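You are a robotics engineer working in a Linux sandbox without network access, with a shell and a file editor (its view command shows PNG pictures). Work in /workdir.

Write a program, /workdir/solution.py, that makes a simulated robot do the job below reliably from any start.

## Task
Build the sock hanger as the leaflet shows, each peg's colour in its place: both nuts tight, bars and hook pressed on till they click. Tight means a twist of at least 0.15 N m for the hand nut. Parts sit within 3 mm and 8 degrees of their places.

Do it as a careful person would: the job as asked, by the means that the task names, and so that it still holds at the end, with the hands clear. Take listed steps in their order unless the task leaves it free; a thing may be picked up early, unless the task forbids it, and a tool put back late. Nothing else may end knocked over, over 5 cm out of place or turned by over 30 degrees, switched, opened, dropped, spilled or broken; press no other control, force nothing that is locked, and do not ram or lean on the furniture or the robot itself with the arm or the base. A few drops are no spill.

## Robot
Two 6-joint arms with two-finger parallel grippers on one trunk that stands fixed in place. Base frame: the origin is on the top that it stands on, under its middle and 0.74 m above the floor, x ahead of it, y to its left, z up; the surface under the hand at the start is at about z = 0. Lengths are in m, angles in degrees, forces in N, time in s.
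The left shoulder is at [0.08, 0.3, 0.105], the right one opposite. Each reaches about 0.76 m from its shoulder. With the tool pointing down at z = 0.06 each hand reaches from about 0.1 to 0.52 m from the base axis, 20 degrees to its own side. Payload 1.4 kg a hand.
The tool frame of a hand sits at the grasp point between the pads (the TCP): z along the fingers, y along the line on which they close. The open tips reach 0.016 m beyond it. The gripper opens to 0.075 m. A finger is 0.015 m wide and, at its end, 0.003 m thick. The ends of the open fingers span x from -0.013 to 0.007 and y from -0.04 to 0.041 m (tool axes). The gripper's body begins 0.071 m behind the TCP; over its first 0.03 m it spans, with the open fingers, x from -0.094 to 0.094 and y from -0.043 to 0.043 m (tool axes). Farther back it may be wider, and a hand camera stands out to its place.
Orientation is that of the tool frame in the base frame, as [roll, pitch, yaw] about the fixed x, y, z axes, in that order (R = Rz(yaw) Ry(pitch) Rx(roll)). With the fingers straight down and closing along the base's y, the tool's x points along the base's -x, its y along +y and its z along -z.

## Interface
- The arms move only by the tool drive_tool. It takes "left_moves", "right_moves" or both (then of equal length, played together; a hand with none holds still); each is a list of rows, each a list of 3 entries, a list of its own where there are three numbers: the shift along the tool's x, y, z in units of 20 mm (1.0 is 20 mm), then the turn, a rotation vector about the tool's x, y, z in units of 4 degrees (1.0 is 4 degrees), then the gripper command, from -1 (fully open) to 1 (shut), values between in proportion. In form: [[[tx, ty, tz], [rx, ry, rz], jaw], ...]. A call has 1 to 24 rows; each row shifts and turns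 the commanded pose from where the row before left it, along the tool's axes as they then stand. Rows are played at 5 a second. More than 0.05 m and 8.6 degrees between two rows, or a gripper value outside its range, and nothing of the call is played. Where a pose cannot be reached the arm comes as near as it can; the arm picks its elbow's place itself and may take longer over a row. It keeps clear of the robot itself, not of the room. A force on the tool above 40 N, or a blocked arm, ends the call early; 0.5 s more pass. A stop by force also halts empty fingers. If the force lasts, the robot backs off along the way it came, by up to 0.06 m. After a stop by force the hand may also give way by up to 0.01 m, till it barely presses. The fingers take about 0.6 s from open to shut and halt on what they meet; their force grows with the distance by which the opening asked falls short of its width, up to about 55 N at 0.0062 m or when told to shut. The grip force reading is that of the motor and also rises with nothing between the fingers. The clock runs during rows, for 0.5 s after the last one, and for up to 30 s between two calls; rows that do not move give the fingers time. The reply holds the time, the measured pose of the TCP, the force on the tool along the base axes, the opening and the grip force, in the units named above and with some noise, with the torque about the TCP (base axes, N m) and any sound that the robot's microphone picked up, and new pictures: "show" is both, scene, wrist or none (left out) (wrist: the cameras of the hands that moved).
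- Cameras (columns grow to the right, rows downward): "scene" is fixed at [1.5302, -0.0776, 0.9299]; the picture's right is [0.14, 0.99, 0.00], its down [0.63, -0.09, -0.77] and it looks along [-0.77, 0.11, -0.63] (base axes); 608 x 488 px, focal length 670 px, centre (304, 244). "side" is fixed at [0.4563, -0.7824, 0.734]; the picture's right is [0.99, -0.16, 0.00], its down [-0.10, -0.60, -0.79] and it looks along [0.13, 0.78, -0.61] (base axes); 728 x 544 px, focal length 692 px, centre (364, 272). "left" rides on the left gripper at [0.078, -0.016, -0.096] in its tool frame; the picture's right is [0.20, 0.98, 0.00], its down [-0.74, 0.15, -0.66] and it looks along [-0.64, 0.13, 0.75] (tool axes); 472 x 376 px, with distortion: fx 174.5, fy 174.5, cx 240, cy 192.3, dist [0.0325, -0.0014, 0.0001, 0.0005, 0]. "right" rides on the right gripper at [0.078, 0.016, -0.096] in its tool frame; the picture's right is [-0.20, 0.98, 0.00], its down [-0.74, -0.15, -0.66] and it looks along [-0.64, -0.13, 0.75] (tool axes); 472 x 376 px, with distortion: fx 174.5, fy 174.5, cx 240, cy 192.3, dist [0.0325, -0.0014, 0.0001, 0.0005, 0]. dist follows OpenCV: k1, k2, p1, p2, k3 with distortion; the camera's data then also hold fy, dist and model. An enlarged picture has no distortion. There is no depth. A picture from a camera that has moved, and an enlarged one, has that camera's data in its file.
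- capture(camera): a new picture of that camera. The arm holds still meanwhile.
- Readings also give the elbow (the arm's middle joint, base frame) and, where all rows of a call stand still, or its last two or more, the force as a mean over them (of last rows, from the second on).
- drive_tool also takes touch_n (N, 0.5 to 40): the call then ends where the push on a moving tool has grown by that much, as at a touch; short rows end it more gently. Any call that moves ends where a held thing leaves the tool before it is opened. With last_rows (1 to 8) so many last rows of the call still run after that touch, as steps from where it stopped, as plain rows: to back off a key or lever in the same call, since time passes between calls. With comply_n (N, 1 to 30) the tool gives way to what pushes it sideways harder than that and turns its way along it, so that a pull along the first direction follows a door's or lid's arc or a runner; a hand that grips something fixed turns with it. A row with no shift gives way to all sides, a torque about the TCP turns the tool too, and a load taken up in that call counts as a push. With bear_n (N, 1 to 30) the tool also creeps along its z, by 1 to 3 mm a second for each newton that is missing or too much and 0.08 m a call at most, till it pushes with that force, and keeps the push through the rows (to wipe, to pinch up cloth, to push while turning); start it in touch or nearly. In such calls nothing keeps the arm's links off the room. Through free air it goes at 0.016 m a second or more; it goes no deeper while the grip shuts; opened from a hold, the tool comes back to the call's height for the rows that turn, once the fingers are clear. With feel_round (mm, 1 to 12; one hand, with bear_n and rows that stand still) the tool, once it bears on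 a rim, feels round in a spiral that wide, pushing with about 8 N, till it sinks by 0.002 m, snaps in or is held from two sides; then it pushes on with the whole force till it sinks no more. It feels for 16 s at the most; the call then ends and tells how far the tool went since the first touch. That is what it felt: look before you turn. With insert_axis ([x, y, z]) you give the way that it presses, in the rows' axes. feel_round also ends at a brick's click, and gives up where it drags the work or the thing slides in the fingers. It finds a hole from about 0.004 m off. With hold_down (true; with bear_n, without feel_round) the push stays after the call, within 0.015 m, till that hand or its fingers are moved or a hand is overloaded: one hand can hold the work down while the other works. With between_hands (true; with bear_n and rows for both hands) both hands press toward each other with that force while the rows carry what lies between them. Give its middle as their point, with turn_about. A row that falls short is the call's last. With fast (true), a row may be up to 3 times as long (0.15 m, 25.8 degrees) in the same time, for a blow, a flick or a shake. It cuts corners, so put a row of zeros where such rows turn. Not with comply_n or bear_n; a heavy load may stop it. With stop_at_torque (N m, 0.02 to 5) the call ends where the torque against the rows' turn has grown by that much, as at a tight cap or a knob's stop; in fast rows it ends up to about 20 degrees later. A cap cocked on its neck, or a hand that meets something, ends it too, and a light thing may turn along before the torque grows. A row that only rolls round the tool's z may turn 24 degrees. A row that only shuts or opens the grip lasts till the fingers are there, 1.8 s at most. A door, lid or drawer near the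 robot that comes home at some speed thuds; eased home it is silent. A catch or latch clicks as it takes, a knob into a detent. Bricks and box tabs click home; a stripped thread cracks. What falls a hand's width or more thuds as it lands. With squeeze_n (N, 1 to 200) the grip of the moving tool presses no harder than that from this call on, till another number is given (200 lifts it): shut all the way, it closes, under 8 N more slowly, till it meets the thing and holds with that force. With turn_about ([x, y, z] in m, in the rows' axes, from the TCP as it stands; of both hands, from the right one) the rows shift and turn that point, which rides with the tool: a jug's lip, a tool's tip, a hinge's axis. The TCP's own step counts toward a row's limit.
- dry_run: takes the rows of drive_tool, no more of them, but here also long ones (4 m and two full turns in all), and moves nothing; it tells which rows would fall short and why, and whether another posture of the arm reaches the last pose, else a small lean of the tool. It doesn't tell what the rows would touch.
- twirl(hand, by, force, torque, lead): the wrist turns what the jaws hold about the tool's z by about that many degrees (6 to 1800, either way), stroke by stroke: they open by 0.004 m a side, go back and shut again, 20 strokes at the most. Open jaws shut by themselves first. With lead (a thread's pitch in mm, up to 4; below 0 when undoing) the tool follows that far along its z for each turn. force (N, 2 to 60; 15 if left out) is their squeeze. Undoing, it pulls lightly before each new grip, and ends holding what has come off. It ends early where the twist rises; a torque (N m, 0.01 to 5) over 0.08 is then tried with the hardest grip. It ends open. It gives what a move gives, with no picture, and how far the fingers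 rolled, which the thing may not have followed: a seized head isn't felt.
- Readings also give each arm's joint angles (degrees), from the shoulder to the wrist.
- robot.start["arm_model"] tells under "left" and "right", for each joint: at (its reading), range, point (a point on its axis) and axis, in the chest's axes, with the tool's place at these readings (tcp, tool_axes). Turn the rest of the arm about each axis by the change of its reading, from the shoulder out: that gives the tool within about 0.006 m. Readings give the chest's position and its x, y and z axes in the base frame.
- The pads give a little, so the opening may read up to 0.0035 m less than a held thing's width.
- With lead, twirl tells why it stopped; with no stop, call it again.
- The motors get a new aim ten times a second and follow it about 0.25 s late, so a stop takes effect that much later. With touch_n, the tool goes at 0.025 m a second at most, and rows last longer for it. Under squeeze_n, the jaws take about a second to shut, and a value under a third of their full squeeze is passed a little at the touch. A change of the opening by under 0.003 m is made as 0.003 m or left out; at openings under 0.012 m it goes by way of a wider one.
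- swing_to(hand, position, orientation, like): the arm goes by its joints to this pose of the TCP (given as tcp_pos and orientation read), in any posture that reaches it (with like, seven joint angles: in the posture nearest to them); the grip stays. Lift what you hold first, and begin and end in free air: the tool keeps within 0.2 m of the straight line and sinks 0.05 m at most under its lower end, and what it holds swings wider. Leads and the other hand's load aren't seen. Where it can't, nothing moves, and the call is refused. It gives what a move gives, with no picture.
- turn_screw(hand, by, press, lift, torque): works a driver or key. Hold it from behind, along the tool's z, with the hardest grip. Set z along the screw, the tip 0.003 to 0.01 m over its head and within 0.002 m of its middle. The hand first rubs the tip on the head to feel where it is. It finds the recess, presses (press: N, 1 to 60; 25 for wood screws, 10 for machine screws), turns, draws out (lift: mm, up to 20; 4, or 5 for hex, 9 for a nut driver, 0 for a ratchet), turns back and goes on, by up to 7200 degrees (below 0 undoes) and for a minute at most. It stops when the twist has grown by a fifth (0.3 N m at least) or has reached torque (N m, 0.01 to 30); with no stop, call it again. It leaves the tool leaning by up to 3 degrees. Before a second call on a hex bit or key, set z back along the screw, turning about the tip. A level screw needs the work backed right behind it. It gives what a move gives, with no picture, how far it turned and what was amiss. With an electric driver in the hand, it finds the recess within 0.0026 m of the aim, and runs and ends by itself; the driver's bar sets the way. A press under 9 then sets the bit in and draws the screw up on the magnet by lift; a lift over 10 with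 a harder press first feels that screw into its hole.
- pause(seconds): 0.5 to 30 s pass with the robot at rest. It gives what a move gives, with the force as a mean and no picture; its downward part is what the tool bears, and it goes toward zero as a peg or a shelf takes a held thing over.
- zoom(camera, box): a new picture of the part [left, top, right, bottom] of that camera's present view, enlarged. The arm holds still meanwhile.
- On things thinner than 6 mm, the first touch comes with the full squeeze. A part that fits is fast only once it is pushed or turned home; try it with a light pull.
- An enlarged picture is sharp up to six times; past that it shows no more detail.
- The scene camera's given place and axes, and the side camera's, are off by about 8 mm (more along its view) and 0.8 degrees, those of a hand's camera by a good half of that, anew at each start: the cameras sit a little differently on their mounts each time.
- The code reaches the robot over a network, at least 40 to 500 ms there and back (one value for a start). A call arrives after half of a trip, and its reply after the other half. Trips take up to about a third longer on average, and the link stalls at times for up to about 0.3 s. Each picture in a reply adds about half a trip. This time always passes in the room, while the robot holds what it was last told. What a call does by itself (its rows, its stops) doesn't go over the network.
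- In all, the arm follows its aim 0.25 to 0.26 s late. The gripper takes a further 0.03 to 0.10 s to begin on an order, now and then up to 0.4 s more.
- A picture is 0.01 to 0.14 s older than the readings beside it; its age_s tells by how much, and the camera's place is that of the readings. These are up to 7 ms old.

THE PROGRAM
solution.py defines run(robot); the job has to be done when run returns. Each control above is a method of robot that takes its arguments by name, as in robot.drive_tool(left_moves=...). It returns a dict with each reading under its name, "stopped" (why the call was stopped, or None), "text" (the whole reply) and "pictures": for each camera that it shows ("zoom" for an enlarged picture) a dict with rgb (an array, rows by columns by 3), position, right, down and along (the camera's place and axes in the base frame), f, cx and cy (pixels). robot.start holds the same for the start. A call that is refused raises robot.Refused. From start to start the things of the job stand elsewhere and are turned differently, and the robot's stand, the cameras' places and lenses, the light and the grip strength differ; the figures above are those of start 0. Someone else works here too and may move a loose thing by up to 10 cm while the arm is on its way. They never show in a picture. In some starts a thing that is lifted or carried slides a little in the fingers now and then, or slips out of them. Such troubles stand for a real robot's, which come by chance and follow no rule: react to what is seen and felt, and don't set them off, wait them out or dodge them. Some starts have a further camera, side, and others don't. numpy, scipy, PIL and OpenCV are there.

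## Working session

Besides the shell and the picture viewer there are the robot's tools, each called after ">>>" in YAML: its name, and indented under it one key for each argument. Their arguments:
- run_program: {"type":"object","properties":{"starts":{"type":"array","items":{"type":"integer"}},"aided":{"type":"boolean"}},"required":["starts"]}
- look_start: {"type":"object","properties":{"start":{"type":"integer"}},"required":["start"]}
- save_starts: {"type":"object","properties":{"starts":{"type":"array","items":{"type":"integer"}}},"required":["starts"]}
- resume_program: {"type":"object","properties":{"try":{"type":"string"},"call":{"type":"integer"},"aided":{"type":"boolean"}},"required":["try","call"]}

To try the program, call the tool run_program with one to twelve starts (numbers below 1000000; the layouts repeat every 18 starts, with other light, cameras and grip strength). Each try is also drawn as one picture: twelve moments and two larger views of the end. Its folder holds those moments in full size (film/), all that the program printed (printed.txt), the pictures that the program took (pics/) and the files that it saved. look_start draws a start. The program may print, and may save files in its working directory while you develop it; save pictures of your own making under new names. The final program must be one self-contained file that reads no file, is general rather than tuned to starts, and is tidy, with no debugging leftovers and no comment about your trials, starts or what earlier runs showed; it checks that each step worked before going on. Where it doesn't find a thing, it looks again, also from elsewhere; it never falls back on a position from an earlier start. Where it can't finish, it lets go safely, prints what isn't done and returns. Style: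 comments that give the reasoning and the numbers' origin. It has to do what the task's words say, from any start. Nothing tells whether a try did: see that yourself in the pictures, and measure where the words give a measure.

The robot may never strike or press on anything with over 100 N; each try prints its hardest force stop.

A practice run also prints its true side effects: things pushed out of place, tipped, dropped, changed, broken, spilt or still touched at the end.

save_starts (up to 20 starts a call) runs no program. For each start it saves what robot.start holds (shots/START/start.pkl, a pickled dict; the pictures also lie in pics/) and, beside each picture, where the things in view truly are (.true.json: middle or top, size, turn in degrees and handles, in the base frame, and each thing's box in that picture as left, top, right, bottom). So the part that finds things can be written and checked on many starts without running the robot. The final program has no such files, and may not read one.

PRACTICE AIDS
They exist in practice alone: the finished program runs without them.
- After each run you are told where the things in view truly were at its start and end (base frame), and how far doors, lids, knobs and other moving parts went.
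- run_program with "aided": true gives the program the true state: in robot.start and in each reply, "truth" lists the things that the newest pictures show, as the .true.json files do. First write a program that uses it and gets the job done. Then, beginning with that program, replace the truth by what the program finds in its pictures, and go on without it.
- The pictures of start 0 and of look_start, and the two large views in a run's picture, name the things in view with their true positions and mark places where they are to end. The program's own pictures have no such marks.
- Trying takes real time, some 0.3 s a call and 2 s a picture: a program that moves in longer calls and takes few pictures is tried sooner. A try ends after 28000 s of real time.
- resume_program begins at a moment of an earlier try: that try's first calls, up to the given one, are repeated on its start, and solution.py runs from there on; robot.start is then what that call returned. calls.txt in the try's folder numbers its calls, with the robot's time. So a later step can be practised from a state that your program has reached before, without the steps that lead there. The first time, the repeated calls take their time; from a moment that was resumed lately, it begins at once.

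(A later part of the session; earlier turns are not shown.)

```bash
cd /workdir; cat src/85_job.py src/70_cell.py
```

```text
# ---------------------------------------------------------------- the job

def stations(base, goals, entry=0, drops=(0,)):
    """Ends for a part. Letting it go higher up (mm), to slide down the rest, is a last resort."""
    return [Station(base, goal, entry * MM, drop * MM, drop / 7) for goal in goals for drop in drops]


ANY_TURN = range(0, 360, 20)


class Job(Handling):
    # --- the leaflet

    def see_leaflet(self, arm, doubt):
        leaflet = self.leaflet
        leaflet.cov = doubt
        region = cube(apply(leaflet.world(), leaflet.shape.middle), (0.23, 0.23, 0.16))
        views = [self.snap(camera, region) for camera in self.fixed]
        if arm.load is None:
            fit = self.fit(views + [self.snap(arm.camera, region)], [leaflet], self.things)
        else:
            fit = Fit(views, [leaflet], self.scene(), [leaflet]).solve()
        say('leaflet', pose_step(KIT, leaflet.world()) * MMD)
        return self.keep(fit, leaflet, 0.55)

    def carry_leaflet(self, arm, hold, goal):
        leaflet = self.leaflet
        self.travel(arm, leaflet.T @ hold.hover, hold.opening)
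        if not self.see_leaflet(arm, standing(5, 1)):
            raise Trouble('the leaflet is not where it was')
        start = leaflet.T
        arm.slide(start @ hold.reach)
        arm.settle(start @ hold.reach, tries=2)
        arm.set_jaws(0, 200)
        self.attach(arm, leaflet, hold)
        arm.bear(-2.75 * UP, apply(leaflet.T, (0, -0.085, 0.08)))  # its weight, at its centre of mass
        arm.slide(self.carrying(arm, shift(z=0.03) @ start), 0.3, free=False)
        self.see_leaflet(arm, spread(8, 3)) or self.see_leaflet(arm, spread(20, 8))
        self.travel(arm, shift(z=0.06) @ goal @ hold.T, pace=0.6, room=0.025, lean=18 * DEG)
        self.see_leaflet(arm, spread(8, 3)) or self.see_leaflet(arm, spread(20, 8))
        arm.slide(self.carrying(arm, shift(z=0.02) @ goal), 0.3)
        arm.slide(self.carrying(arm, shift(z=-0.002) @ goal), 0.2, free=False)
        arm.bear()
        arm.nudge(self.carrying(arm, goal), free=False)
        self.detach(arm, ROOM)
        arm.set_jaws(hold.opening)
        leaflet.T = goal.copy()
        arm.slide(goal @ hold.hover)
        if not self.see_leaflet(arm, standing(6, 2)):
            raise Trouble('the leaflet is not where it was left')
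        return start

    def move_leaflet(self, goals):
        """Returns where the leaflet stood."""
        arm, first = self.arms[0], self.leaflet.T
        ends = [Station(ROOM, goal, 0.045, cost=2 * rank) for rank, goal in enumerate(goals)]
        self.rest(self.other(arm))
        for attempt in range(4):
            way = self.plan([self.leaflet], ends, [arm], HOLDS['leaflet'])
            if len(way) == 1:
                break
            try:
                self.carry_leaflet(arm, way[3], way[4].goal)
            except Trouble as trouble:
                print(trouble)
                say('TROUBLE', trouble)
                self.put_down(arm)
                self.things.remove(self.leaflet)
                T = self.find_leaflet()
                self.leaflet = self.add('leaflet', self.leaflet.T if T is None else T)
            miss = pose_step(way[4].goal, self.leaflet.T)
            if np.linalg.norm(miss[:2]) < 0.02 and abs(miss[5]) < 6 * DEG:
                return first
        raise Trouble('the leaflet could not be moved')

    def put_down(self, arm):
        """Lowers whatever the hand holds till it touches, and lets go."""
        if arm.load is not None:
            lowest = apply(arm.load.world(), SKINS[arm.load.name])[:, 2].min()
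            with contextlib.suppress(Trouble):
                arm.slide(shift(z=-lowest) @ arm.hand.T, 0.3, free=False, touch_n=6)
        if arm.load is not None:
            self.detach(arm, ROOM)
        self.back_off(arm, 0.04)

    # --- the steps

    def read_leaflet(self):
        for camera in self.fixed:
            self.colours = self.read_colours(camera)
            if self.colours:
                return
        raise Trouble('the leaflet can\'t be read')

    def park_leaflet(self):
        """The leaflet stands between the right arm and the tray, so it waits beside the left arm."""
        self.leaflet_home = self.move_leaflet([pose(rot_z(a * DEG), apply(self.arms[0].base(), (x, y, 0)) * (1, 1, 0)) @ shift(y=0.085) for a, x, y in ((11, 0.152, 0.568), (15, 0.15, 0.575))])

    def return_leaflet(self):
        """If it stood very askew, at the end of the arm's reach, it is set back a little straighter."""
        straighter = pose(rot_z(-0.5 * yaw_of(inv(self.tray.T) @ self.leaflet_home)))
        self.move_leaflet([self.leaflet_home, self.leaflet_home @ shift(y=-0.09) @ straighter @ shift(y=0.09)])

    def set_out_nuts(self):
        """Once the bars are on, an arm gets at a nut only in the gap between the inner bars, on its own side."""
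        nuts = self.named('nut', self.tray)
        for x, y in ((20, 100), (0, -100)):
            nut = min(nuts, key=lambda nut: np.hypot(*(nut.T[:2, 3] / MM - (x, y))))
            nuts.remove(nut)
            if np.hypot(*(nut.T[:2, 3] / MM - (x, y))) > 15:
                self.bring([nut], stations(self.tray, places(x, y, MAT_TOP, ANY_TURN)))

    def put_bars(self):
        clues = []
        for x in (-0.02, 0.2):
            clues += self.hand_clues(self.arms[1:], apply(self.tray.T, (x, 0, 0.05)), 0.13, clues)
        self.bars = [self.bring(self.named('bar', self.tray), stations(self.spine, places(x, 0, 0), TENON_HEIGHT, [3]))
                     for x in (-TENONS[1], -TENONS[0], TENONS[0], TENONS[1])]

    def press_home(self, team):
        for attempt in range(3):
            try:
                self.press(team)
                self.refit_tray()
                for arm, part in team.items():
                    part.T[2, 3] = (COLUMN_TOP * MM if part.name == 'hook' else 0) if part in self.fast else part.T[2, 3]
                    part.T[:3, :3] = rot_z(round(yaw_of(part.T) / math.pi) * math.pi)
                    self.check(arm, part)
            except Trouble as trouble:
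                print(trouble)
                say('TROUBLE', trouble)
            if self.fast.issuperset(team.values()):
                return
        raise Trouble('no click was heard')

    def press_bars(self):
        """The spine would tip in its cradle if an outer bar were pressed alone."""
        left, right = self.arms
        for team in ({right: self.bars[3], left: self.bars[0]}, {right: self.bars[2]}, {right: self.bars[1]}):
            self.press_home(team)

    def put_post(self):
        self.bring(self.named('post', self.tray), stations(self.spine, places(0, 0, 0), STUD_HEIGHT, [1]))

    def tighten(self, nut):
        """Runs a nut down in a light grip, counting the turns, and then twists it in a hard one till the
        wrist feels twice the twist that is asked for. The pads hold about 0.01 N m for each newton."""
        def stud():
            return shift(*apply(self.spine.world(), (math.copysign(STUD * MM, nut.T[0, 3]), 0, 0)))

        stroke, arm = max(((self.stroke(arm, nut, stud()[:3, 3]), arm) for arm in self.arms), key=lambda pair: len(pair[0]))
        if len(stroke) < 8:
            raise Trouble('neither arm can turn the nut')
        to_go, stops, squeeze = (nut.T[2, 3] / MM - PLATE - 0.3) * 2 * math.pi, '', 40  # the pitch is 1 mm
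        self.rest(self.other(arm))
        self.travel(arm, shift(z=NUT_HOVER) @ stud() @ stroke[0], NUT_OPENING)
        try:
            for count in range(int(10 * 360 / (3 * len(stroke)))):
                if count % 5 == 0 or stops:
                    nut.cov, self.spine.cov = spread((0.3, 0.3, 1), 0.3), spine_doubt()
                    self.keep(self.look(arm, cube(nut.world()[:3, 3], 0.06), [nut, self.spine]))
                    say('nut', nut.T[:3, 3] * 1e3, round(to_go / DEG))
                if to_go > 0:
                    turned, _ = self.turn(arm, stud() @ stroke, 15, 1.25)
                else:
                    turned, stopped = self.turn(arm, stud() @ stroke, squeeze, 0.8, stop_at_torque=0.3)
                    stops += 'x' if stopped else '-'
                    squeeze += 5 * (to_go < -200 * DEG and not stopped)
                    if stops.endswith('xx') or stops.count('x') == 3:
                        return self.fast.add(nut)
                to_go -= turned
                nut.T[2, 3] = max(PLATE * MM, nut.T[2, 3] - turned / (2 * math.pi) * MM)
        finally:
            self.back_off(arm, NUT_OPENING)
            self.refit_tray()

    def put_nut(self, side):
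        ends = stations(self.spine, places(side * STUD, 0, PLATE, ANY_TURN), STUD_HEIGHT - PLATE, [10])
        nut = self.bring(self.named('nut', self.tray), ends)
        for attempt in range(3):
            try:
                self.tighten(nut)
            except Trouble as trouble:
                print(trouble)
                say('TROUBLE', trouble)
            if nut in self.fast:
                return
        raise Trouble('the nut did not get tight')

    def put_pegs(self, group):
        for x, y in EYES[group]:
            base, goals = self.spine, places(x, 0, 0)
            if y:
                base = min(self.bars, key=lambda bar: abs(bar.T[0, 3] - x * MM))
                goals = places(0, y * np.sign(base.T[0, 0]), BEAM)
            self.bring(self.named(self.colours[group], self.tray), stations(base, goals, PEG_LENGTH, (4, 11, 18, 25)))

    def put_hook(self):
        ends = stations(self.spine, places(0, 0, COLUMN_TOP, [0]), POST_TOP - COLUMN_TOP, [5])
        self.press_home({self.arms[0]: self.bring(self.named('hook', self.tray), ends)})

    def finish(self):
        for arm in self.arms:
            self.rest(arm)

    def steps(self):
        return [('ready', self.survey), ('read', self.read_leaflet), ('parked', self.park_leaflet), ('staged', self.set_out_nuts), ('loose', self.put_bars),
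                ('bars', self.press_bars), ('post', self.put_post), ('nut1', lambda: self.put_nut(1)), ('nut2', lambda: self.put_nut(-1)),
                ('blue', lambda: self.put_pegs(0)), ('yellow', lambda: self.put_pegs(1)),
                ('red', lambda: self.put_pegs(2)), ('back', self.return_leaflet),
                ('hook', self.put_hook), ('end', self.finish)]


# ---------------------------------------------------------------- the workplace

def cube(middle, half):
    return np.asarray(middle) + np.array(list(np.ndindex(2, 2, 2))) * 2 * np.asarray(half) - half


def spaced(path, step):
    """The same path of joints in even steps."""
    done = np.r_[0, np.cumsum(np.linalg.norm(np.diff(path, axis=0) * (1, 1, 1, 0.6, 0.6, 0.4), axis=1) + 1e-9)]
    marks = np.linspace(0, done[-1], int(done[-1] / step) + 3)
    return np.transpose([np.interp(marks, done, column) for column in path.T])


def relaxed(path, faults):
    """Bends a path, like a taut string, away from where it has faults (Gauss-Newton)."""
    for turn in range(26):
        path = spaced(path, max(5 - 0.17 * turn, 2.2 - 0.02 * turn) * DEG)
        trials = path[1:-1, None] + 0.002 * np.eye(7, 6, -1)
        miss = faults(trials.reshape(-1, 6)).reshape(len(trials), 7, -1) + 4 * MM
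        if turn > 15 and miss.max() < 2.5 * MM:
            break
        weight = (miss[:, :1] > 0) / np.sqrt(1 + np.sum(miss[:, :1] > 0, 2, keepdims=True))
        rates = (miss[:, 1:] - miss[:, :1]) / 0.002 * weight
        bend = np.diff(np.eye(len(path)), 2, axis=0)
        tension = 0.002 * np.kron(bend.T @ bend + 0.01 * np.eye(len(path)), np.eye(6))[6:-6, 6:-6]
        pull = (rates @ (miss[:, :1] * weight).transpose(0, 2, 1)).ravel() + 0.002 * (bend.T @ bend @ path)[1:-1].ravel()
        step = np.linalg.solve(block_diag(*(rates @ rates.transpose(0, 2, 1))) + tension + 0.001 * np.eye(len(pull)), pull)
        path[1:-1] -= np.clip(step, -5 * DEG, 5 * DEG).reshape(-1, 6)
    return path


class Cell:
    """All that is known of the workplace, with the means to look at it and to move in it."""

    # Postures in which an arm is well out of the other one's way.
    HOME = {'left': np.array([-6, -25, 75, 76, 0, 0]) * DEG, 'right': np.array([-45, 20, 55, 80, 0, 0]) * DEG}

    def __init__(self, robot):
        self.robot, pictures = robot, robot.start['pictures']
        self.arms = [Arm(robot, side) for side in ('left', 'right')]
        self.fixed = [Camera(name, pictures[name], Frame(camera_pose(pictures[name]), spread((8, 8, 14), 0.8)))
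                      for name in ('scene', 'side') if name in pictures]
        self.stand = [Frame(np.eye(4), shape=TRUNK_SHAPE, name='trunk')] + [arm.foot for arm in self.arms]
        self.things, self.fast, self.random = [], set(), np.random.default_rng(0)

    def add(self, name, T, parent=ROOM):
        self.things.append(Frame(T, None, parent, SHAPES[name], name))
        return self.things[-1]

    def other(self, arm):
        return self.arms[arm is self.arms[0]]

    def kit(self):
        return [thing for thing in self.things if thing.name != 'leaflet']

    def scene(self):
        return self.things + self.stand + [body for arm in self.arms for body in arm.bodies()]

    # --- looking

    def snap(self, camera, points=None):
        """An enlarged picture of the region that holds these points (the whole view if left out)."""
        box = [0, 0, *map(int, camera.size)] if points is None else camera.box_round(points)
        picture = self.robot.zoom(camera=camera.name, box=box)['pictures']['zoom']
        for arm in self.arms:
            if arm.camera is camera:
                q = arm.kin.joints(camera_pose(picture) @ inv(arm.told_mount))
                arm.set_joints(q if np.all(np.abs(q - arm.q) < 2 * DEG) else arm.q)
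        return View(picture, camera.frame)

    def refit_tray(self):
        """The tray slides a little under side loads, and more if something catches on it."""
        region = apply(self.tray.T, cube((0, 0, 0.06), (0.3, 0.12, 0.06)))
        views = [self.snap(camera, region) for camera in self.fixed]
        for doubt, tries in ((4, 1), (15, 4), (40, 6)):
            self.tray.cov = standing(doubt, doubt / 4)
            fit = Fit(views, self.kit(), self.scene(), [self.tray]).solve(tries)
            say('tray', pose_step(fit.priors[0], self.tray.T) * MMD)
            if fit.agrees():
                return
            fit.undo()

    def fit(self, views, free, bodies, attempts=4):
        """Fits the `free` frames to the views, and with them the cameras and hands concerned. If the views
        don't bear that out, it tries harder, then looks whether the tray has slid, then doubts the hands."""
        eyes = [view.eye for view in views]
        arms = {arm: arm.cov for arm in self.arms if any(arm.hand in frame.chain() for frame in eyes + bodies)}
        free = [arm.hand for arm in arms] + [camera.frame for camera in self.fixed if camera.frame in eyes] + free
        unsure = any(np.trace(arm.hand.cov[:3, :3]) > (8 * MM) ** 2 for arm in arms)
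        for attempt in range(attempts if arms else 2):
            if attempt == 2:
                self.refit_tray()
            if attempt == 3:
                views = views + [self.snap(arm.camera) for arm in arms if arm.camera.frame in eyes]
                for arm in arms:
                    arm.trust(arm.cov + arm.first_cov)
            fit = Fit(views, bodies, self.scene(), free).solve(5 if attempt or unsure else 1)
            if fit.agrees():
                return fit
            fit.undo()
        for arm, cov in arms.items():
            arm.trust(cov)
        return fit

    def keep(self, fit, body=None, least=0.4):
        """Undoes a fit that is not borne out or doesn't show the body. Else the hands and the fixed cameras
        are calibrated by it, though not beyond some tenths of a millimetre, as the shapes have their faults."""
        if not (fit.agrees() and fit.shows(body, least)):
            fit.undo()
            return False
        for arm in self.arms:
            if arm.hand in fit.free:
                info = np.linalg.inv(fit.cov_of(arm.hand) + spread(0.25, 0.1)) + 0.02 * np.linalg.inv(arm.hand.cov)
                arm.learn_place(fit.priors[fit.free.index(arm.hand)], np.linalg.inv(info))
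        for camera in self.fixed:
            if camera.frame in fit.free:
                camera.frame.cov = fit.cov_of(camera.frame) + spread((0.3, 0.3, 1), 0.02)
        return True

    def find_mount(self, arm):
        """The fingers, open and nearly shut, show where the camera truly sits on the hand."""
        for opening in (FULL_OPENING, 0.02):
            arm.set_jaws(opening)
            tips = np.concatenate([apply(finger.world(), cube((-0.02, 0, -0.012), (0.032, 0.014, 0.034))) for finger in arm.fingers])
            fit = Fit([self.snap(arm.camera, tips)], arm.fingers, self.scene(), [arm.camera.frame]).solve()
            if fit.support()[0] < 0.4:
                fit.undo()
                return False
            arm.camera.frame.cov = fit.cov + spread(0.4, 0.1)
        return True

    # --- moving

    def gaps(self, arm, joints, opening, ignore=(), load=None, reach=0.03):
        """The gap from each point of an arm and its load to all else, for a batch of true joints."""
        tools, links = arm.layout(joints)
        skin = arm.skin(opening)
        if load is not None:
            skin = np.r_[skin, apply(load.T, SKINS[load.name])]
        points = skin @ tools[:, :3, :3].transpose(0, 2, 1) + tools[:, None, :3, 3]
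        shoulder, upper = links[:, :1], unit(links[:, 3:4] - links[:, :1])
        along = np.clip(np.sum((points - shoulder) * upper, 2, keepdims=True), 0, UPPER_ARM)
        own = np.linalg.norm(points - shoulder - along * upper, axis=2) - LINK_RADIUS - 8 * MM
        of_skin = np.minimum(np.minimum(points[..., 2], own), reach)
        of_links = np.full(links.shape[:2], reach + LINK_RADIUS)
        low, high = points.min(1), points.max(1)
        for body in self.scene():
            if body in ignore or body is arm.load or body in arm.bodies():
                continue
            T = body.world()
            corners = apply(T, cube(body.shape.middle, (body.shape.high - body.shape.low) / 2))
            near = np.nonzero(np.all((high > corners.min(0) - reach) & (low < corners.max(0) + reach), 1))[0]
            if len(near):
                of_skin[near] = np.minimum(of_skin[near], body.shape.gap(apply(inv(T), points[near]), reach))
            if body is not arm.foot and corners[:, 2].max() > 0.135:
                of_links = np.minimum(of_links, body.shape.gap(apply(inv(T), links), reach + LINK_RADIUS))
        if load is not None and load.shape.radius > 0.15:
            T = tools @ load.T
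            of_links = np.minimum(of_links, load.shape.gap((links - T[:, None, :3, 3]) @ T[:, :3, :3], reach + LINK_RADIUS))
        return np.c_[of_skin, of_links - LINK_RADIUS]

    def route(self, arm, goal, opening, room, lean=math.pi):
        """A path of true joints that keeps `room` from things (near its ends, what these have)
        and leans the hand by no more than `lean`."""
        start = arm.joints()
        ends = np.array([start, goal])
        had, tips = self.gaps(arm, ends, opening, load=arm.load, reach=room), arm.kin.tool(ends)
        play = min(4 * DEG, *arm.kin.margin(ends))

        def faults(joints):
            """By how much each demand is missed, in metres or, for angles, as an arc of 0.2 m."""
            tools = arm.kin.tool(joints)
            away = np.linalg.norm(tools[:, None, :3, 3] - tips[:, :3, 3], axis=2)
            need = np.minimum(room, (had.min(1) - 4 * MM + 0.12 * away).min(1))
            leaning = np.arccos(np.clip((tools[:, :3, :3] @ tips[0, 2, :3])[:, 2], -1, 1))
            return np.c_[need[:, None] - self.gaps(arm, joints, opening, load=arm.load, reach=room + 6 * MM),
                         0.2 * (leaning - lean), 0.2 * (play - 2 * DEG - arm.kin.margin(joints))]

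        # Drawing the shoulder back raises the hand from any posture.
        arches = [np.array([start, start - back, goal - back, goal]) for back in np.outer((0, 6, 12, 22), np.eye(6)[1] * DEG)]
        for k, arch in enumerate(arches + arches[::-1]):
            path = spaced(arch if k < len(arches) else relaxed(arch, faults), 1.5 * DEG)
            if all(faults(path[i::5]).max() < max(MM, (k - 3) * 0.13 * had.min()) for i in range(min(5, len(path)))):
                return path
        raise Trouble(f'no free way for the {arm.side} arm')

    def travel(self, arm, T, opening=None, pace=1.0, room=0.018, lean=math.pi):
        goal = arm.joints(T) if np.ndim(T) == 2 else T
        if arm.kin.margin(goal) < -3 * DEG:
            raise Trouble(f'out of the {arm.side} arm\'s reach')
        path = self.route(arm, goal, max(arm.width, opening or 0), room, lean)
        if opening is not None:
            arm.jaw = 1 - 2 * opening / FULL_OPENING
        reply = arm.follow(path, pace)
        if reply['stopped']:
            raise Trouble(f'the {arm.side} arm was stopped: {reply["stopped"]}')

    def rest(self, arm):
        if np.abs(arm.joints() - self.HOME[arm.side]).max() > 3 * DEG:
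            self.travel(arm, self.HOME[arm.side])
```

```bash
cd /workdir; cat src/75_finding.py
```

```text
# ---------------------------------------------------------------- finding things

def paint_distance(features, paint):
    """How unlike a paint each colour is, in standard deviations. Shade and sheen change the
    brightness and the saturation much, but the hue hardly at all."""
    nominal = PAINT_FEATURES[paint]
    vivid = np.linalg.norm(nominal[..., 1:], axis=-1)
    hue, off = unit(nominal[..., 1:]), features - nominal * (1, 0.8, 0.8)
    along = np.sum(off[..., 1:] * hue, -1)
    across = np.linalg.norm(off[..., 1:] - along[..., None] * hue, axis=-1)
    return np.sqrt((off[..., 0] / (0.11 + 0.28 * vivid)) ** 2 + (along / (0.05 + 0.18 * vivid)) ** 2 + (across / 0.05) ** 2)


class Clues:
    """A view at a third of its size, beside what the known things would look like in it."""

    def __init__(self, view, known=()):
        self.view, self.features = view, view.features(1.0)[1::3, 1::3]
        grid = np.stack(np.meshgrid(*(np.arange(1, size, 3) for size in view.size)), -1)
        self.rays = view.rays(grid.reshape(-1, 2))
        self.depth, self.paint = np.full(grid.shape[:2], np.inf), np.full(grid.shape[:2], -1)
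        self.explain(list(known) + view.shades)
        mat = self.paint == PAINTS.index('mat')
        if mat.mean() > 0.02:  # the mat is a neutral grey, so it shows the camera's colour cast
            self.features = self.features - np.median(self.features[mat] - PAINT_FEATURES[self.paint[mat]], 0) * np.float32([0, 1, 1])

    def explain(self, bodies):
        depth, paint = (hit.reshape(self.depth.shape) for hit in first_hits(bodies, self.view.eye.world()[:3, 3], self.rays))
        self.paint, self.depth = np.where(depth < self.depth, paint, self.paint), np.minimum(depth, self.depth)

    def seek(self, paint):
        """Rates each pixel, from -1 to 1, for showing this paint rather than what is known to be there."""
        paint = PAINTS.index(paint)
        known = np.where(self.paint < 0, 2.5, np.minimum(paint_distance(self.features, self.paint), 3))
        for ground in ('mat', 'table'):  # these shine, so they are compared with themselves, as a whole and nearby
            mask = self.paint == PAINTS.index(ground)
            if mask.any():
                blur = self.view.f / 3 * 0.02 / np.median(self.depth[mask])
                near = cv2.GaussianBlur(np.dstack([self.features, mask]) * mask[..., None], (0, 0), blur)[mask]
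                usual = np.array(np.broadcast_arrays(np.median(self.features[mask], 0), near[:, :3] / near[:, 3:]))
                known[mask] = np.minimum(np.linalg.norm(self.features[mask] - usual, axis=2).min(0) / 0.07, 3)
        self.rating = np.clip(np.maximum(known, 1.2) - np.maximum(paint_distance(self.features, paint), 1.2), -0.4, 1)
        alike = cv2.dilate((self.paint == paint).astype(np.uint8), np.ones((3, 3))) > 0
        self.rating[alike] = np.minimum(self.rating[alike], 0)
        wide = cv2.GaussianBlur(self.rating, (0, 0), self.view.f / 3 * 0.025 / np.median(self.depth[self.paint >= 0]))
        self.rating -= np.clip(2 * wide - 0.3, 0, np.maximum(self.rating, 0))  # no part is as big as a table or an arm

    def rate(self, points):
        """The rating at each point, or 0 where it can't be seen."""
        local = apply(inv(self.view.eye.world()), points).astype(np.float32)
        at = np.floor((self.view.centre + 0.5 + self.view.f * local[..., :2] / np.maximum(local[..., 2:], 0.01)) / 3).astype(int)
        inside = np.all((at >= 0) & (at < self.rating.shape[::-1]), -1)
        column, row = np.moveaxis(at * inside[..., None], -1, 0)
        return self.rating[row, column] * (inside & (np.linalg.norm(local, axis=-1) < self.depth[row, column] + 4 * MM))


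def merits(clues, Ts, points, weights=1.0):
    """How well the views agree with a thing's points, for each of a batch of its poses."""
    out = []
    for batch in np.array_split(Ts, len(Ts) // 4000 + 1):
        placed = points @ batch[:, :3, :3].transpose(0, 2, 1) + batch[:, None, :3, 3]
        out.append(sum(clue.rate(placed) for clue in clues))
    return np.mean(np.concatenate(out) * weights, 1)


def likeness(clues, Ts, name):
    """The merits of poses of a part. Its lit side tells most: in the shade, grey is as dark as the mat."""
    points, normals = CORES[name]
    lit = np.clip(Ts[:, 2, :3] @ normals.T + 0.25, 0, 1)
    return merits(clues, Ts, points, lit / lit.mean(1, keepdims=True))


def apart(places, merit, distance, most):
    """Indices of the best places, no two of them close together."""
    picks, left = [], np.argsort(-merit)
    while len(left) and len(picks) < most:
        picks.append(left[0])
        left = left[np.linalg.norm(places[left] - places[left[0]], axis=1) > distance]
    return picks


def core_points(shape, count=120):
    """Points just under the surface of a shape, and the way out from each."""
    points = np.random.default_rng(0).uniform(shape.low, shape.high, (40000, 3))
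    points = points[np.abs(shape.gap(points) + 1.2 * MM) < 0.7 * MM][:count]
    return points, unit(shape.gap(points[:, None] + 2.5 * MM * np.eye(3)) - shape.gap(points[:, None] - 2.5 * MM * np.eye(3)))


def patch(x, y, counts):
    """Points (m) of a grid over a level oblong (mm), and points 15 mm outside its rim."""
    xs, ys = (np.linspace(low + 15, high - 15, count) for (low, high), count in zip((x, y), counts))
    inside = [(a, b, 0) for a in xs for b in ys]
    outside = [(a, b, 0) for a in xs for b in (y[0] - 15, y[1] + 15)] + [(a, b, 0) for a in (x[0] - 15, x[1] + 15) for b in ys]
    return np.array(inside + outside) * MM, np.r_[np.ones(len(inside)), -np.ones(len(outside))]


PAGE = LEAFLET_BOARD @ pose(rot_z(math.pi) @ rot_x(90 * DEG))  # x to the reader's right, y up the page
SEATS = {'spine': [shift(z=SPINE_TOP * MM)],
         **dict.fromkeys(COLOURS, [shift(x * MM, k * RACK_PITCH * MM, RACK_TOP * MM) for x in RACK_ROWS for k in range(-2, 3)])}
KIT_LIST = ['spine'] + 4 * ['blue'] + 4 * ['yellow'] + 2 * ['red'] + 4 * ['bar'] + 2 * ['nut'] + ['post', 'hook']
RESTS = np.array([np.eye(3), rot_x(math.pi), rot_x(90 * DEG), rot_x(-90 * DEG), rot_y(90 * DEG), rot_y(-90 * DEG)])
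CELL = 3 * MM
CELLS = np.stack(np.meshgrid(np.arange(-0.5, 0.47, CELL), np.arange(-0.36, 0.19, CELL), [0.0], indexing='ij'), -1)[:, :, 0]
ON_MAT = np.all(np.abs(CELLS[..., :2]) < (0.37, 0.128), -1)
UNKNOWN_SHAPE = Shape([box(about(0, 740), about(0, 255), (0, SPINE_TOP + STUD_HEIGHT), 'clear', lines='none')])
# Postures with the hand off the tray and over the bare table, against which the black fingers show well.
ASIDE = {'left': [np.array([swing, -20, 95, 72, 0, 0]) * DEG for swing in (60, 40)],
         'right': [np.array([-40, -25, 75, pitch, yaw, 0]) * DEG for pitch, yaw in ((76, 0), (60, -15), (60, 15))]}
CORES = {name: core_points(SHAPES[name]) for name in KIT_LIST}
EYES = [[(x, BAR_EYE), (x, -BAR_EYE), (-x, -BAR_EYE), (-x, BAR_EYE)] for x in TENONS[::-1]] + [[(SPINE_EYE, 0), (-SPINE_EYE, 0)]]
PLAN_MIDDLE, PLAN_SCALE = np.array([100.8, 44.6]), 0.364
PART_PAINTS = {'spine': 'white', 'bar': 'teal', 'nut': 'orange', 'post': 'grey', 'hook': 'white', **{c: c for c in COLOURS}}


class Finder(Cell):
    def named(self, name, parent):
        return [thing for thing in self.things if thing.name == name and thing.parent is parent]

    # --- looking

    def sight(self, camera, part):
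        """How many points of a part's outline a fixed camera would show, enlarged."""
        width, height = 6 * camera.size
        picture = {'rgb': np.broadcast_to(0, (height, width, 3)), 'f': 6 * camera.f, 'cx': width / 2, 'cy': height / 2}
        return Outline(View(picture, camera.frame), part, self.scene(), 6).plain.sum()

    def look(self, arm, region, free=(), witness=None, pressed=False, attempts=4):
        """Fits the hand and the free things to its camera's view of a region, and to the view of
        the fixed camera that shows most of the `witness`: the one lacks depth, the other detail."""
        views = [self.snap(arm.camera, region)]
        if witness is not None:
            views.append(self.snap(max(self.fixed, key=lambda camera: self.sight(camera, witness)), region))
        steady = [] if pressed else self.kit()
        bodies = [thing for thing in self.things if thing in steady or set(thing.chain()) & set(free)]
        return self.fit(views, list(free), bodies, attempts)

    def lookout(self, arm, point, earlier=()):
        """A pose of the hand, well clear of things, from which its camera sees a point past the
        fingers; if it can be, from another side than from the `earlier` places."""
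        outward = math.atan2(*(point - arm.kin.base)[1::-1])
        best, others = (-math.inf, None), [body for body in self.scene() if body not in arm.bodies()]
        for turn, tilt, distance in itertools.product((0, -30, 30, -60, 60), (0, 15, 30, 45, 60), (0.25, 0.33, 0.42, 0.55)):
            rot = pointing(outward + turn * DEG, tilt * DEG)
            sight = rot @ rot_y(-17 * DEG)[:, 2]  # the middle of what the hand leaves free of the picture
            place = point - distance * sight
            T = pose(rot, place - rot @ arm.camera.frame.T[:3, 3])
            joints = arm.joints(T)[None]
            if arm.kin.margin(joints) < 8 * DEG:
                continue
            hidden = first_hits(others, place, unit(cube(point, 0.015) - place))[0] < distance - 0.04
            again = sum(max(0, sight @ unit(point - other)) ** 12 for other in earlier)
            merit = -8 * distance - abs(turn) / 100 - 4 * hidden.mean() - 4 * again
            if merit > best[0] and self.gaps(arm, joints, 0.03, self.other(arm).bodies(), reach=0.04).min() > 0.035:
                best = (merit, T)
        return best

    # --- the tray and the leaflet

    def standing_places(self, clues, face, size, counts, most):
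        """The likeliest poses of a big thing that stands on the table within the arms' reach and
        turns an oblong face to the camera."""
        points, weights = patch(*size, counts)
        points, clues = apply(face, points), [clues]
        x, y, yaw = np.reshape(np.meshgrid(np.arange(0.1, 0.8, 0.03), np.arange(-0.6, 0.7, 0.03), np.arange(0, 360, 8) * DEG), (3, -1))
        Ts = poses(turns(2, yaw), np.c_[x, y, 0 * x])
        Ts = Ts[np.sum((Ts @ face)[:, :3, 2] * unit(clues[0].view.eye.T[:3, 3] - Ts[:, :3, 3]), 1) > 0.15]
        for size in (1, 0.6, 0.3):
            best = Ts[np.argsort(-merits(clues, Ts, points, weights))[:300]]
            jitter = self.random.standard_normal((15, 300, 3)) * size
            Ts = (best @ poses(turns(2, jitter[..., 2] * 3 * DEG), jitter * (0.012, 0.012, 0))).reshape(-1, 4, 4)
        ends = np.c_[Ts[:, :2, 3], 0.2 * Ts[:, :2, 0]]
        return Ts[apart(ends, merits(clues, Ts, points, weights), 0.02, most)]

    def find_tray(self, camera):
        """The mat is a dark oblong on the light table; the holders on it tell its ends apart."""
        clues = Clues(self.snap(camera))
        clues.rating = np.clip((np.percentile(clues.features[..., 0], 85) - 0.22 - clues.features[..., 0]) / 0.1, -1, 1)
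        tray, told, best = Frame(np.eye(4), standing(10, 1.5), None, SHAPES['tray'], 'tray'), camera.frame.T, (0.45, None)
        for T in self.standing_places(clues, np.eye(4), (about(0, 740), about(0, 255)), (10, 4), 2):
            for turn in (0, math.pi):
                tray.T = T @ pose(rot_z(turn))
                support = Fit([clues.view], [tray], self.scene() + [tray], [camera.frame, tray]).solve().support()[0]
                best = best_of([best, (support, tray.T, camera.frame.T)])
                camera.frame.T = told
        say('tray', camera.name, best[0])
        return None if best[1] is None else best[1:]

    def find_leaflet(self):
        """The page is light and has print all over it."""
        clues = [Clues(self.snap(camera), self.stand) for camera in self.fixed]
        for clue in clues:
            light = clue.view.features(0.6)[..., 0]
            paper = cv2.morphologyEx(light, cv2.MORPH_CLOSE, np.ones((7, 7)))
            near = clue.view.f * 0.02 / np.linalg.norm(clue.view.eye.T[:3, 3] - self.tray.T[:3, 3])
            ink = cv2.GaussianBlur(((paper - light > 0.06) & (paper > np.percentile(light, 85) - 0.15)).astype(np.float32), (0, 0), near)
            clue.rating = np.clip(np.minimum((paper - np.percentile(light, 85) + 0.2) / 0.08, ink / 0.04 - 1), -1, 1)[1::3, 1::3]
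        leaflet, best = Frame(np.eye(4), standing(15, 4), None, SHAPES['leaflet'], 'leaflet'), (0.55, None)
        for clue in clues:
            for leaflet.T in self.standing_places(clue, PAGE, (about(0, LEAFLET_WIDTH), (0, LEAFLET_SLOPE)), (7, 5), 10):
                support, count = Fit([clue.view for clue in clues], [leaflet], self.scene() + [leaflet], [leaflet]).solve().support()
                best = best_of([best, (support * min(1, count / 100), leaflet.T)])
        say('leaflet', best[0])
        return best[1]

    def pin_to_robot(self):
        """The fixed cameras' places are told to some 2 cm. The arms' feet, whose places are
        exact, show by how much they, and with them the tray, have to be shifted."""
        robot = Frame(shift(*self.tray.T[:2, 3]), standing(20, 0.8))
        feet = [Frame(inv(robot.T) @ arm.foot.T, None, robot, FOOT_SHAPE) for arm in self.arms]
        scene = self.things + feet + [body for arm in self.arms for body in arm.bodies()]
        for camera in self.fixed:
            view = self.snap(camera, cube(self.arms[0].foot.T[:3, 3] * (1, 1, 0), (0.09, 0.15, 0.02)))
            fit = Fit([view], feet, scene, [robot]).solve(4)
            say('pin', *fit.support(), fit.strayed() * MMD)
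            if fit.rating() > 0.3:
                break
            fit.undo()
        for frame in [self.tray, self.leaflet] + [camera.frame for camera in self.fixed]:
            frame.T = fit.priors[0] @ inv(robot.T) @ frame.T

    def read_colours(self, camera):
        """The pegs' colours for each group of eyes, from the leaflet's view from above."""
        spots = [apply(self.leaflet.T @ PAGE, [(np.array(eye) * PLAN_SCALE + PLAN_MIDDLE + (dx, dy)).tolist() + [0]
                                               for eye in eyes for dx in (-1, 1) for dy in (-2, 2)] * np.full(3, MM))
                 for eyes in EYES]
        view = self.snap(camera, np.concatenate([cube(spot, 0.02) for spot in np.concatenate(spots)]))
        seen = [cv2.remap(view.features(0.8), view.pixels(points)[None].astype(np.float32), None, cv2.INTER_LINEAR) for points in spots]
        unlike = {order: [np.median(paint_distance(features, PAINTS.index(paint))) for features, paint in zip(seen, order)]
                  for order in itertools.permutations(COLOURS)}
        best, second = sorted(unlike, key=lambda order: sum(unlike[order]))[:2]
        say('colours', best, np.array(unlike[best]), np.array(unlike[second]))
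        return best if max(unlike[best]) < 3.5 and sum(unlike[second]) > sum(unlike[best]) + 3 else None

    # --- the parts

    def relief(self):
        """The height of what a part could lie on, over the cells of the tray's surroundings:
        once for all known things, and once without the high ones, under which a part can roll."""
        above = apply(self.tray.T, 100 * UP)
        rays = unit(apply(self.tray.T, CELLS.reshape(-1, 3)) - above)
        top = np.maximum(above[2] + rays[:, 2] * first_hits(self.things, above, rays)[0], 0).reshape(CELLS.shape[:2])
        return np.array([top, np.where(top > 0.04, MAT_TOP * MM, top)])

    def guesses(self, name, clues, area, rests):
        """Likely poses of a loose part in an area of the cells. Poses are drawn at random round the
        spots where the views agree on its colour, let down on what lies there, and the fittest breed."""
        shape, relief, to_tray, out = SHAPES[name], self.relief(), inv(self.tray.T), []

        def dropped(Ts, layer):
            skin = apply(to_tray, SKINS[name] @ Ts[:, :3, :3].transpose(0, 2, 1) + Ts[:, None, :3, 3])
            cell = np.clip(np.rint((skin - CELLS[0, 0])[..., :2] / CELL).astype(int), 0, np.array(CELLS.shape[:2]) - 1)
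            Ts[:, 2, 3] += np.max(relief[layer, cell[..., 0], cell[..., 1]] - skin[..., 2], 1) + shape.r.max()
            return Ts

        def drawn(seed, count):
            rot = turns(2, self.random.uniform(0, 2 * math.pi, count)) @ self.random.choice(rests, count)
            at_seed = np.einsum('nij,nj->ni', rot, self.random.choice(CORES[name][0], count))
            return dropped(poses(rot, spots[seed] - at_seed + self.random.normal(0, 3 * MM, (count, 3))), layers[seed])

        heights = np.arange(6 * MM, max(shape.high[2] - shape.low[2], 0.02), 0.01)
        some = area & np.all(np.indices(area.shape) % 2, 0)
        spots = CELLS[some] + UP * (relief[:, None, some, None] + heights[:, None, None])
        layers, spots = np.repeat((0, 1), spots[0].size // 3), apply(self.tray.T, spots.reshape(-1, 3))
        merit = merits(clues, poses(np.eye(3), spots), cube(np.zeros(3), 3 * MM)[[0, 3, 5, 6]]) + 0.01 * layers
        seeds = apart(spots, merit, 0.02, 30)
        promise = np.array([likeness(clues, drawn(seed, 250), name).max() for seed in seeds])
        for seed in np.array(seeds)[apart(spots[seeds], promise, max(0.025, 0.5 * shape.radius), 5)]:
            Ts = drawn(seed, 1500)
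            for size in 0.7 ** np.arange(6):
                best = Ts[np.argsort(-likeness(clues, Ts, name))[:40]]
                steps = self.random.normal(0, size * 4 * MM, (8, 40, 3))
                rot = turns(2, 2 * steps[..., 2] / shape.radius) @ best[:, :3, :3]
                young = poses(rot, best[:, :3, 3] + (best[:, :3, :3] - rot) @ shape.middle + steps)
                Ts = np.r_[best, dropped(young.reshape(-1, 4, 4), layers[seed])]
                if size > 0.6:
                    out += list(Ts[apart(Ts[:, :3, :3].reshape(-1, 9), likeness(clues, Ts, name), 1.5, 3)[1:]])
            out.append(Ts[np.argmax(likeness(clues, Ts, name))])
        return np.reshape(out, (-1, 4, 4))

    def proof(self, part, clues):
        """Fits a part to the views' edges, and rates it by these and by its colour."""
        fit = Fit([clue.view for clue in clues], [part], self.things + self.stand + [part], [part]).solve()
        return fit.rating() + 0.3 * min(1.0, likeness(clues, part.T[None], part.name)[0])

    def likeliest(self, name, clues, near=np.zeros(3), reach=math.inf, enough=0.85, seats=()):
        """The rating and pose of the part of this kind that the views show best among what is not yet known.
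        A true pose rates about 1 and a false one about 0.5. Of poses that fit about as well, the plainest
        wins: in a seat, upright, level, askew."""
        for clue in clues:
            clue.seek(PART_PAINTS[name])
        part, found = Frame(np.eye(4), spread(0.4, 0.5), None, SHAPES[name], name), [(0.0, None)]
        seats = np.array(list(seats) + [self.tray.T @ seat for seat in SEATS.get(name, ())])
        if len(seats):
            part.T = seat = seats[np.argmax(likeness(clues, seats, name))]
            found.append((self.proof(part, clues) + 0.15, seat))
        around = np.linalg.norm(apply(self.tray.T, CELLS)[..., :2] - near[:2], axis=2) < reach
        turn = 3 * MM / part.shape.radius / DEG
        for area, upright in itertools.product((around & ON_MAT, around & ~ON_MAT), (True, False)):
            if area.sum() < 20 or best_of(found)[0] > enough:
                continue
            # A bar's two faces look alike, so it is never taken to lie on its back.
            Ts, level = self.guesses(name, clues, area, RESTS[:1] if upright else RESTS[1 + (name == 'bar'):]), []
            for part.T in Ts[np.argsort(-likeness(clues, Ts, name))[:10]]:
                axes = block_diag(part.T[:3, :3], part.T[:3, :3])
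                part.cov = axes.T @ standing(2.5, turn) @ axes
                level.append((self.proof(part, clues) + 0.06 + 0.06 * upright, part.T))
            found += level
            part.cov = spread(2.5, 1.5 * turn)
            for _, part.T in sorted(level, key=lambda entry: -entry[0])[:4 * (best_of(found)[0] < enough)]:
                found.append((self.proof(part, clues), part.T))
        self.debug = found[1:]
        say('locate', name, round(best_of(found)[0], 2), None if len(found) == 1 else pose_step(self.tray.world(), best_of(found)[1]) * MMD)
        return best_of(found)

    def locate(self, name, clues, least, **limits):
        rating, T = self.likeliest(name, clues, **limits)
        if rating < least:
            return None
        part = self.add(name, inv(self.tray.T) @ T, self.tray)
        for clue in clues:
            clue.explain([part])
        return part

    def keepsake(self, view):
        """Clues from a view, which stay true when the arms move on."""
        view.eye = Frame(view.eye.world())
        view.shades = [Frame(body.world(), shape=body.shape) for arm in self.arms for body in arm.bodies()]
        return Clues(view, self.things + self.stand)

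    def fixed_clues(self, regions):
        clues = []
        for camera in self.fixed:
            views = [self.snap(camera, region) for region in regions]
            self.keep(self.fit(views, [], self.kit()))
            clues += [self.keepsake(view) for view in views]
        return clues

    def hand_clues(self, arms, point, size, earlier=()):
        """Takes a hand to where it overlooks a point; what it sees of known things also calibrates it."""
        places = [clue.view.eye.T[:3, 3] for clue in earlier]
        _, T, arm = best_of([(*self.lookout(arm, point, places), arm) for arm in arms])
        if T is None:
            return []
        self.rest(self.other(arm))
        self.travel(arm, T, 0.03)
        views = [self.snap(arm.camera), self.snap(arm.camera, cube(point, (size, size, 0.04)))]
        self.keep(self.fit(views, [], self.kit()))
        return [self.keepsake(views[1])]

    def find_furniture(self):
        """Finds the tray and the leaflet, and brings the fixed cameras into one frame with the tray."""
        seen = {camera: self.find_tray(camera) for camera in self.fixed}
        seen = {camera: result for camera, result in seen.items() if result}
        if not seen:
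            return False
        self.things, self.fixed = [], list(seen)
        self.tray = self.add('tray', seen[self.fixed[0]][0])
        for camera, (tray, eye) in seen.items():
            camera.frame.T, camera.frame.cov = self.tray.T @ inv(tray) @ eye, spread((3, 3, 8), 0.3)
        leaflet = self.find_leaflet()
        if leaflet is not None:
            self.leaflet = self.add('leaflet', leaflet)
        return leaflet is not None

    def survey(self):
        """Finds everything, and calibrates the hand cameras and the left arm on the way."""
        left, right = self.arms
        for posture in (left.joints(shift(z=0.04) @ left.hand.T), self.HOME['left'], None):
            if self.find_furniture():
                break
            if posture is None:
                raise Trouble('the tray and the leaflet are not both to be seen')
            self.travel(left, posture)
        self.pin_to_robot()

        # Till the parts are found, the arms keep out of the whole space that they could fill.
        self.stand.append(Frame(np.eye(4), None, self.tray, UNKNOWN_SHAPE))
        left.slide(shift(z=0.04) @ left.hand.T)
        right.slide(shift(0, -0.01, 0.03) @ right.hand.T)
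        for arm in (right, left):
            if not any(self.travel(arm, posture) or self.find_mount(arm) for posture in ASIDE[arm.side]):
                raise Trouble(f'the {arm.side} camera does not show its fingers')

        on_tray = lambda x: apply(self.tray.T, (x, 0, 0.04))
        clues = self.fixed_clues([apply(self.tray.T, cube((x, 0, 0.05), (0.2, 0.14, 0.05))) for x in (-0.2, 0.2)])
        missing = [name for name in KIT_LIST if name not in SEATS or not self.locate(name, clues, 0.85, reach=0)]
        for least, spots in ((0.85, (-0.3, 0.05)), (0.85, (-0.33,)), (0.82, (-0.1, -0.3)), (0.78, (0.2, -0.33))):
            for x in spots if missing else ():
                clues += self.hand_clues([left], on_tray(x), 0.13, clues)
            missing = [name for name in missing if not self.locate(name, clues, least)]
        self.stand.pop()
        if missing:
            raise Trouble('not found: ' + ', '.join(missing))
        self.spine = self.named('spine', self.tray)[0]

    def refind(self, part, seats):
        """Seeks a part that has slipped or been moved, in ever wider circles round where it last was."""
        self.things.remove(part)
        clues, last = [], part.world()[:3, 3] * (1, 1, 0) + 0.05 * UP
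        for least, size in ((0.85, 0.14), (0.75, 0.14), (0.7, 0.25), (0.62, 0.45)):
            limits = dict(near=last, reach=1.4 * size, enough=1.1, seats=seats)
            clues += self.fixed_clues([cube(last, (size, size, 0.05))])
            rating, T = self.likeliest(part.name, clues, **limits)
            spot = (apply(T, part.shape.middle), part.shape.radius + 0.04) if rating > 0.65 else (last, size)
            clues += self.hand_clues(self.arms, *spot, clues)
            found = self.locate(part.name, clues, least, **limits)
            if found:
                return found
        raise Trouble(f'the {part.name} is not to be found')
```

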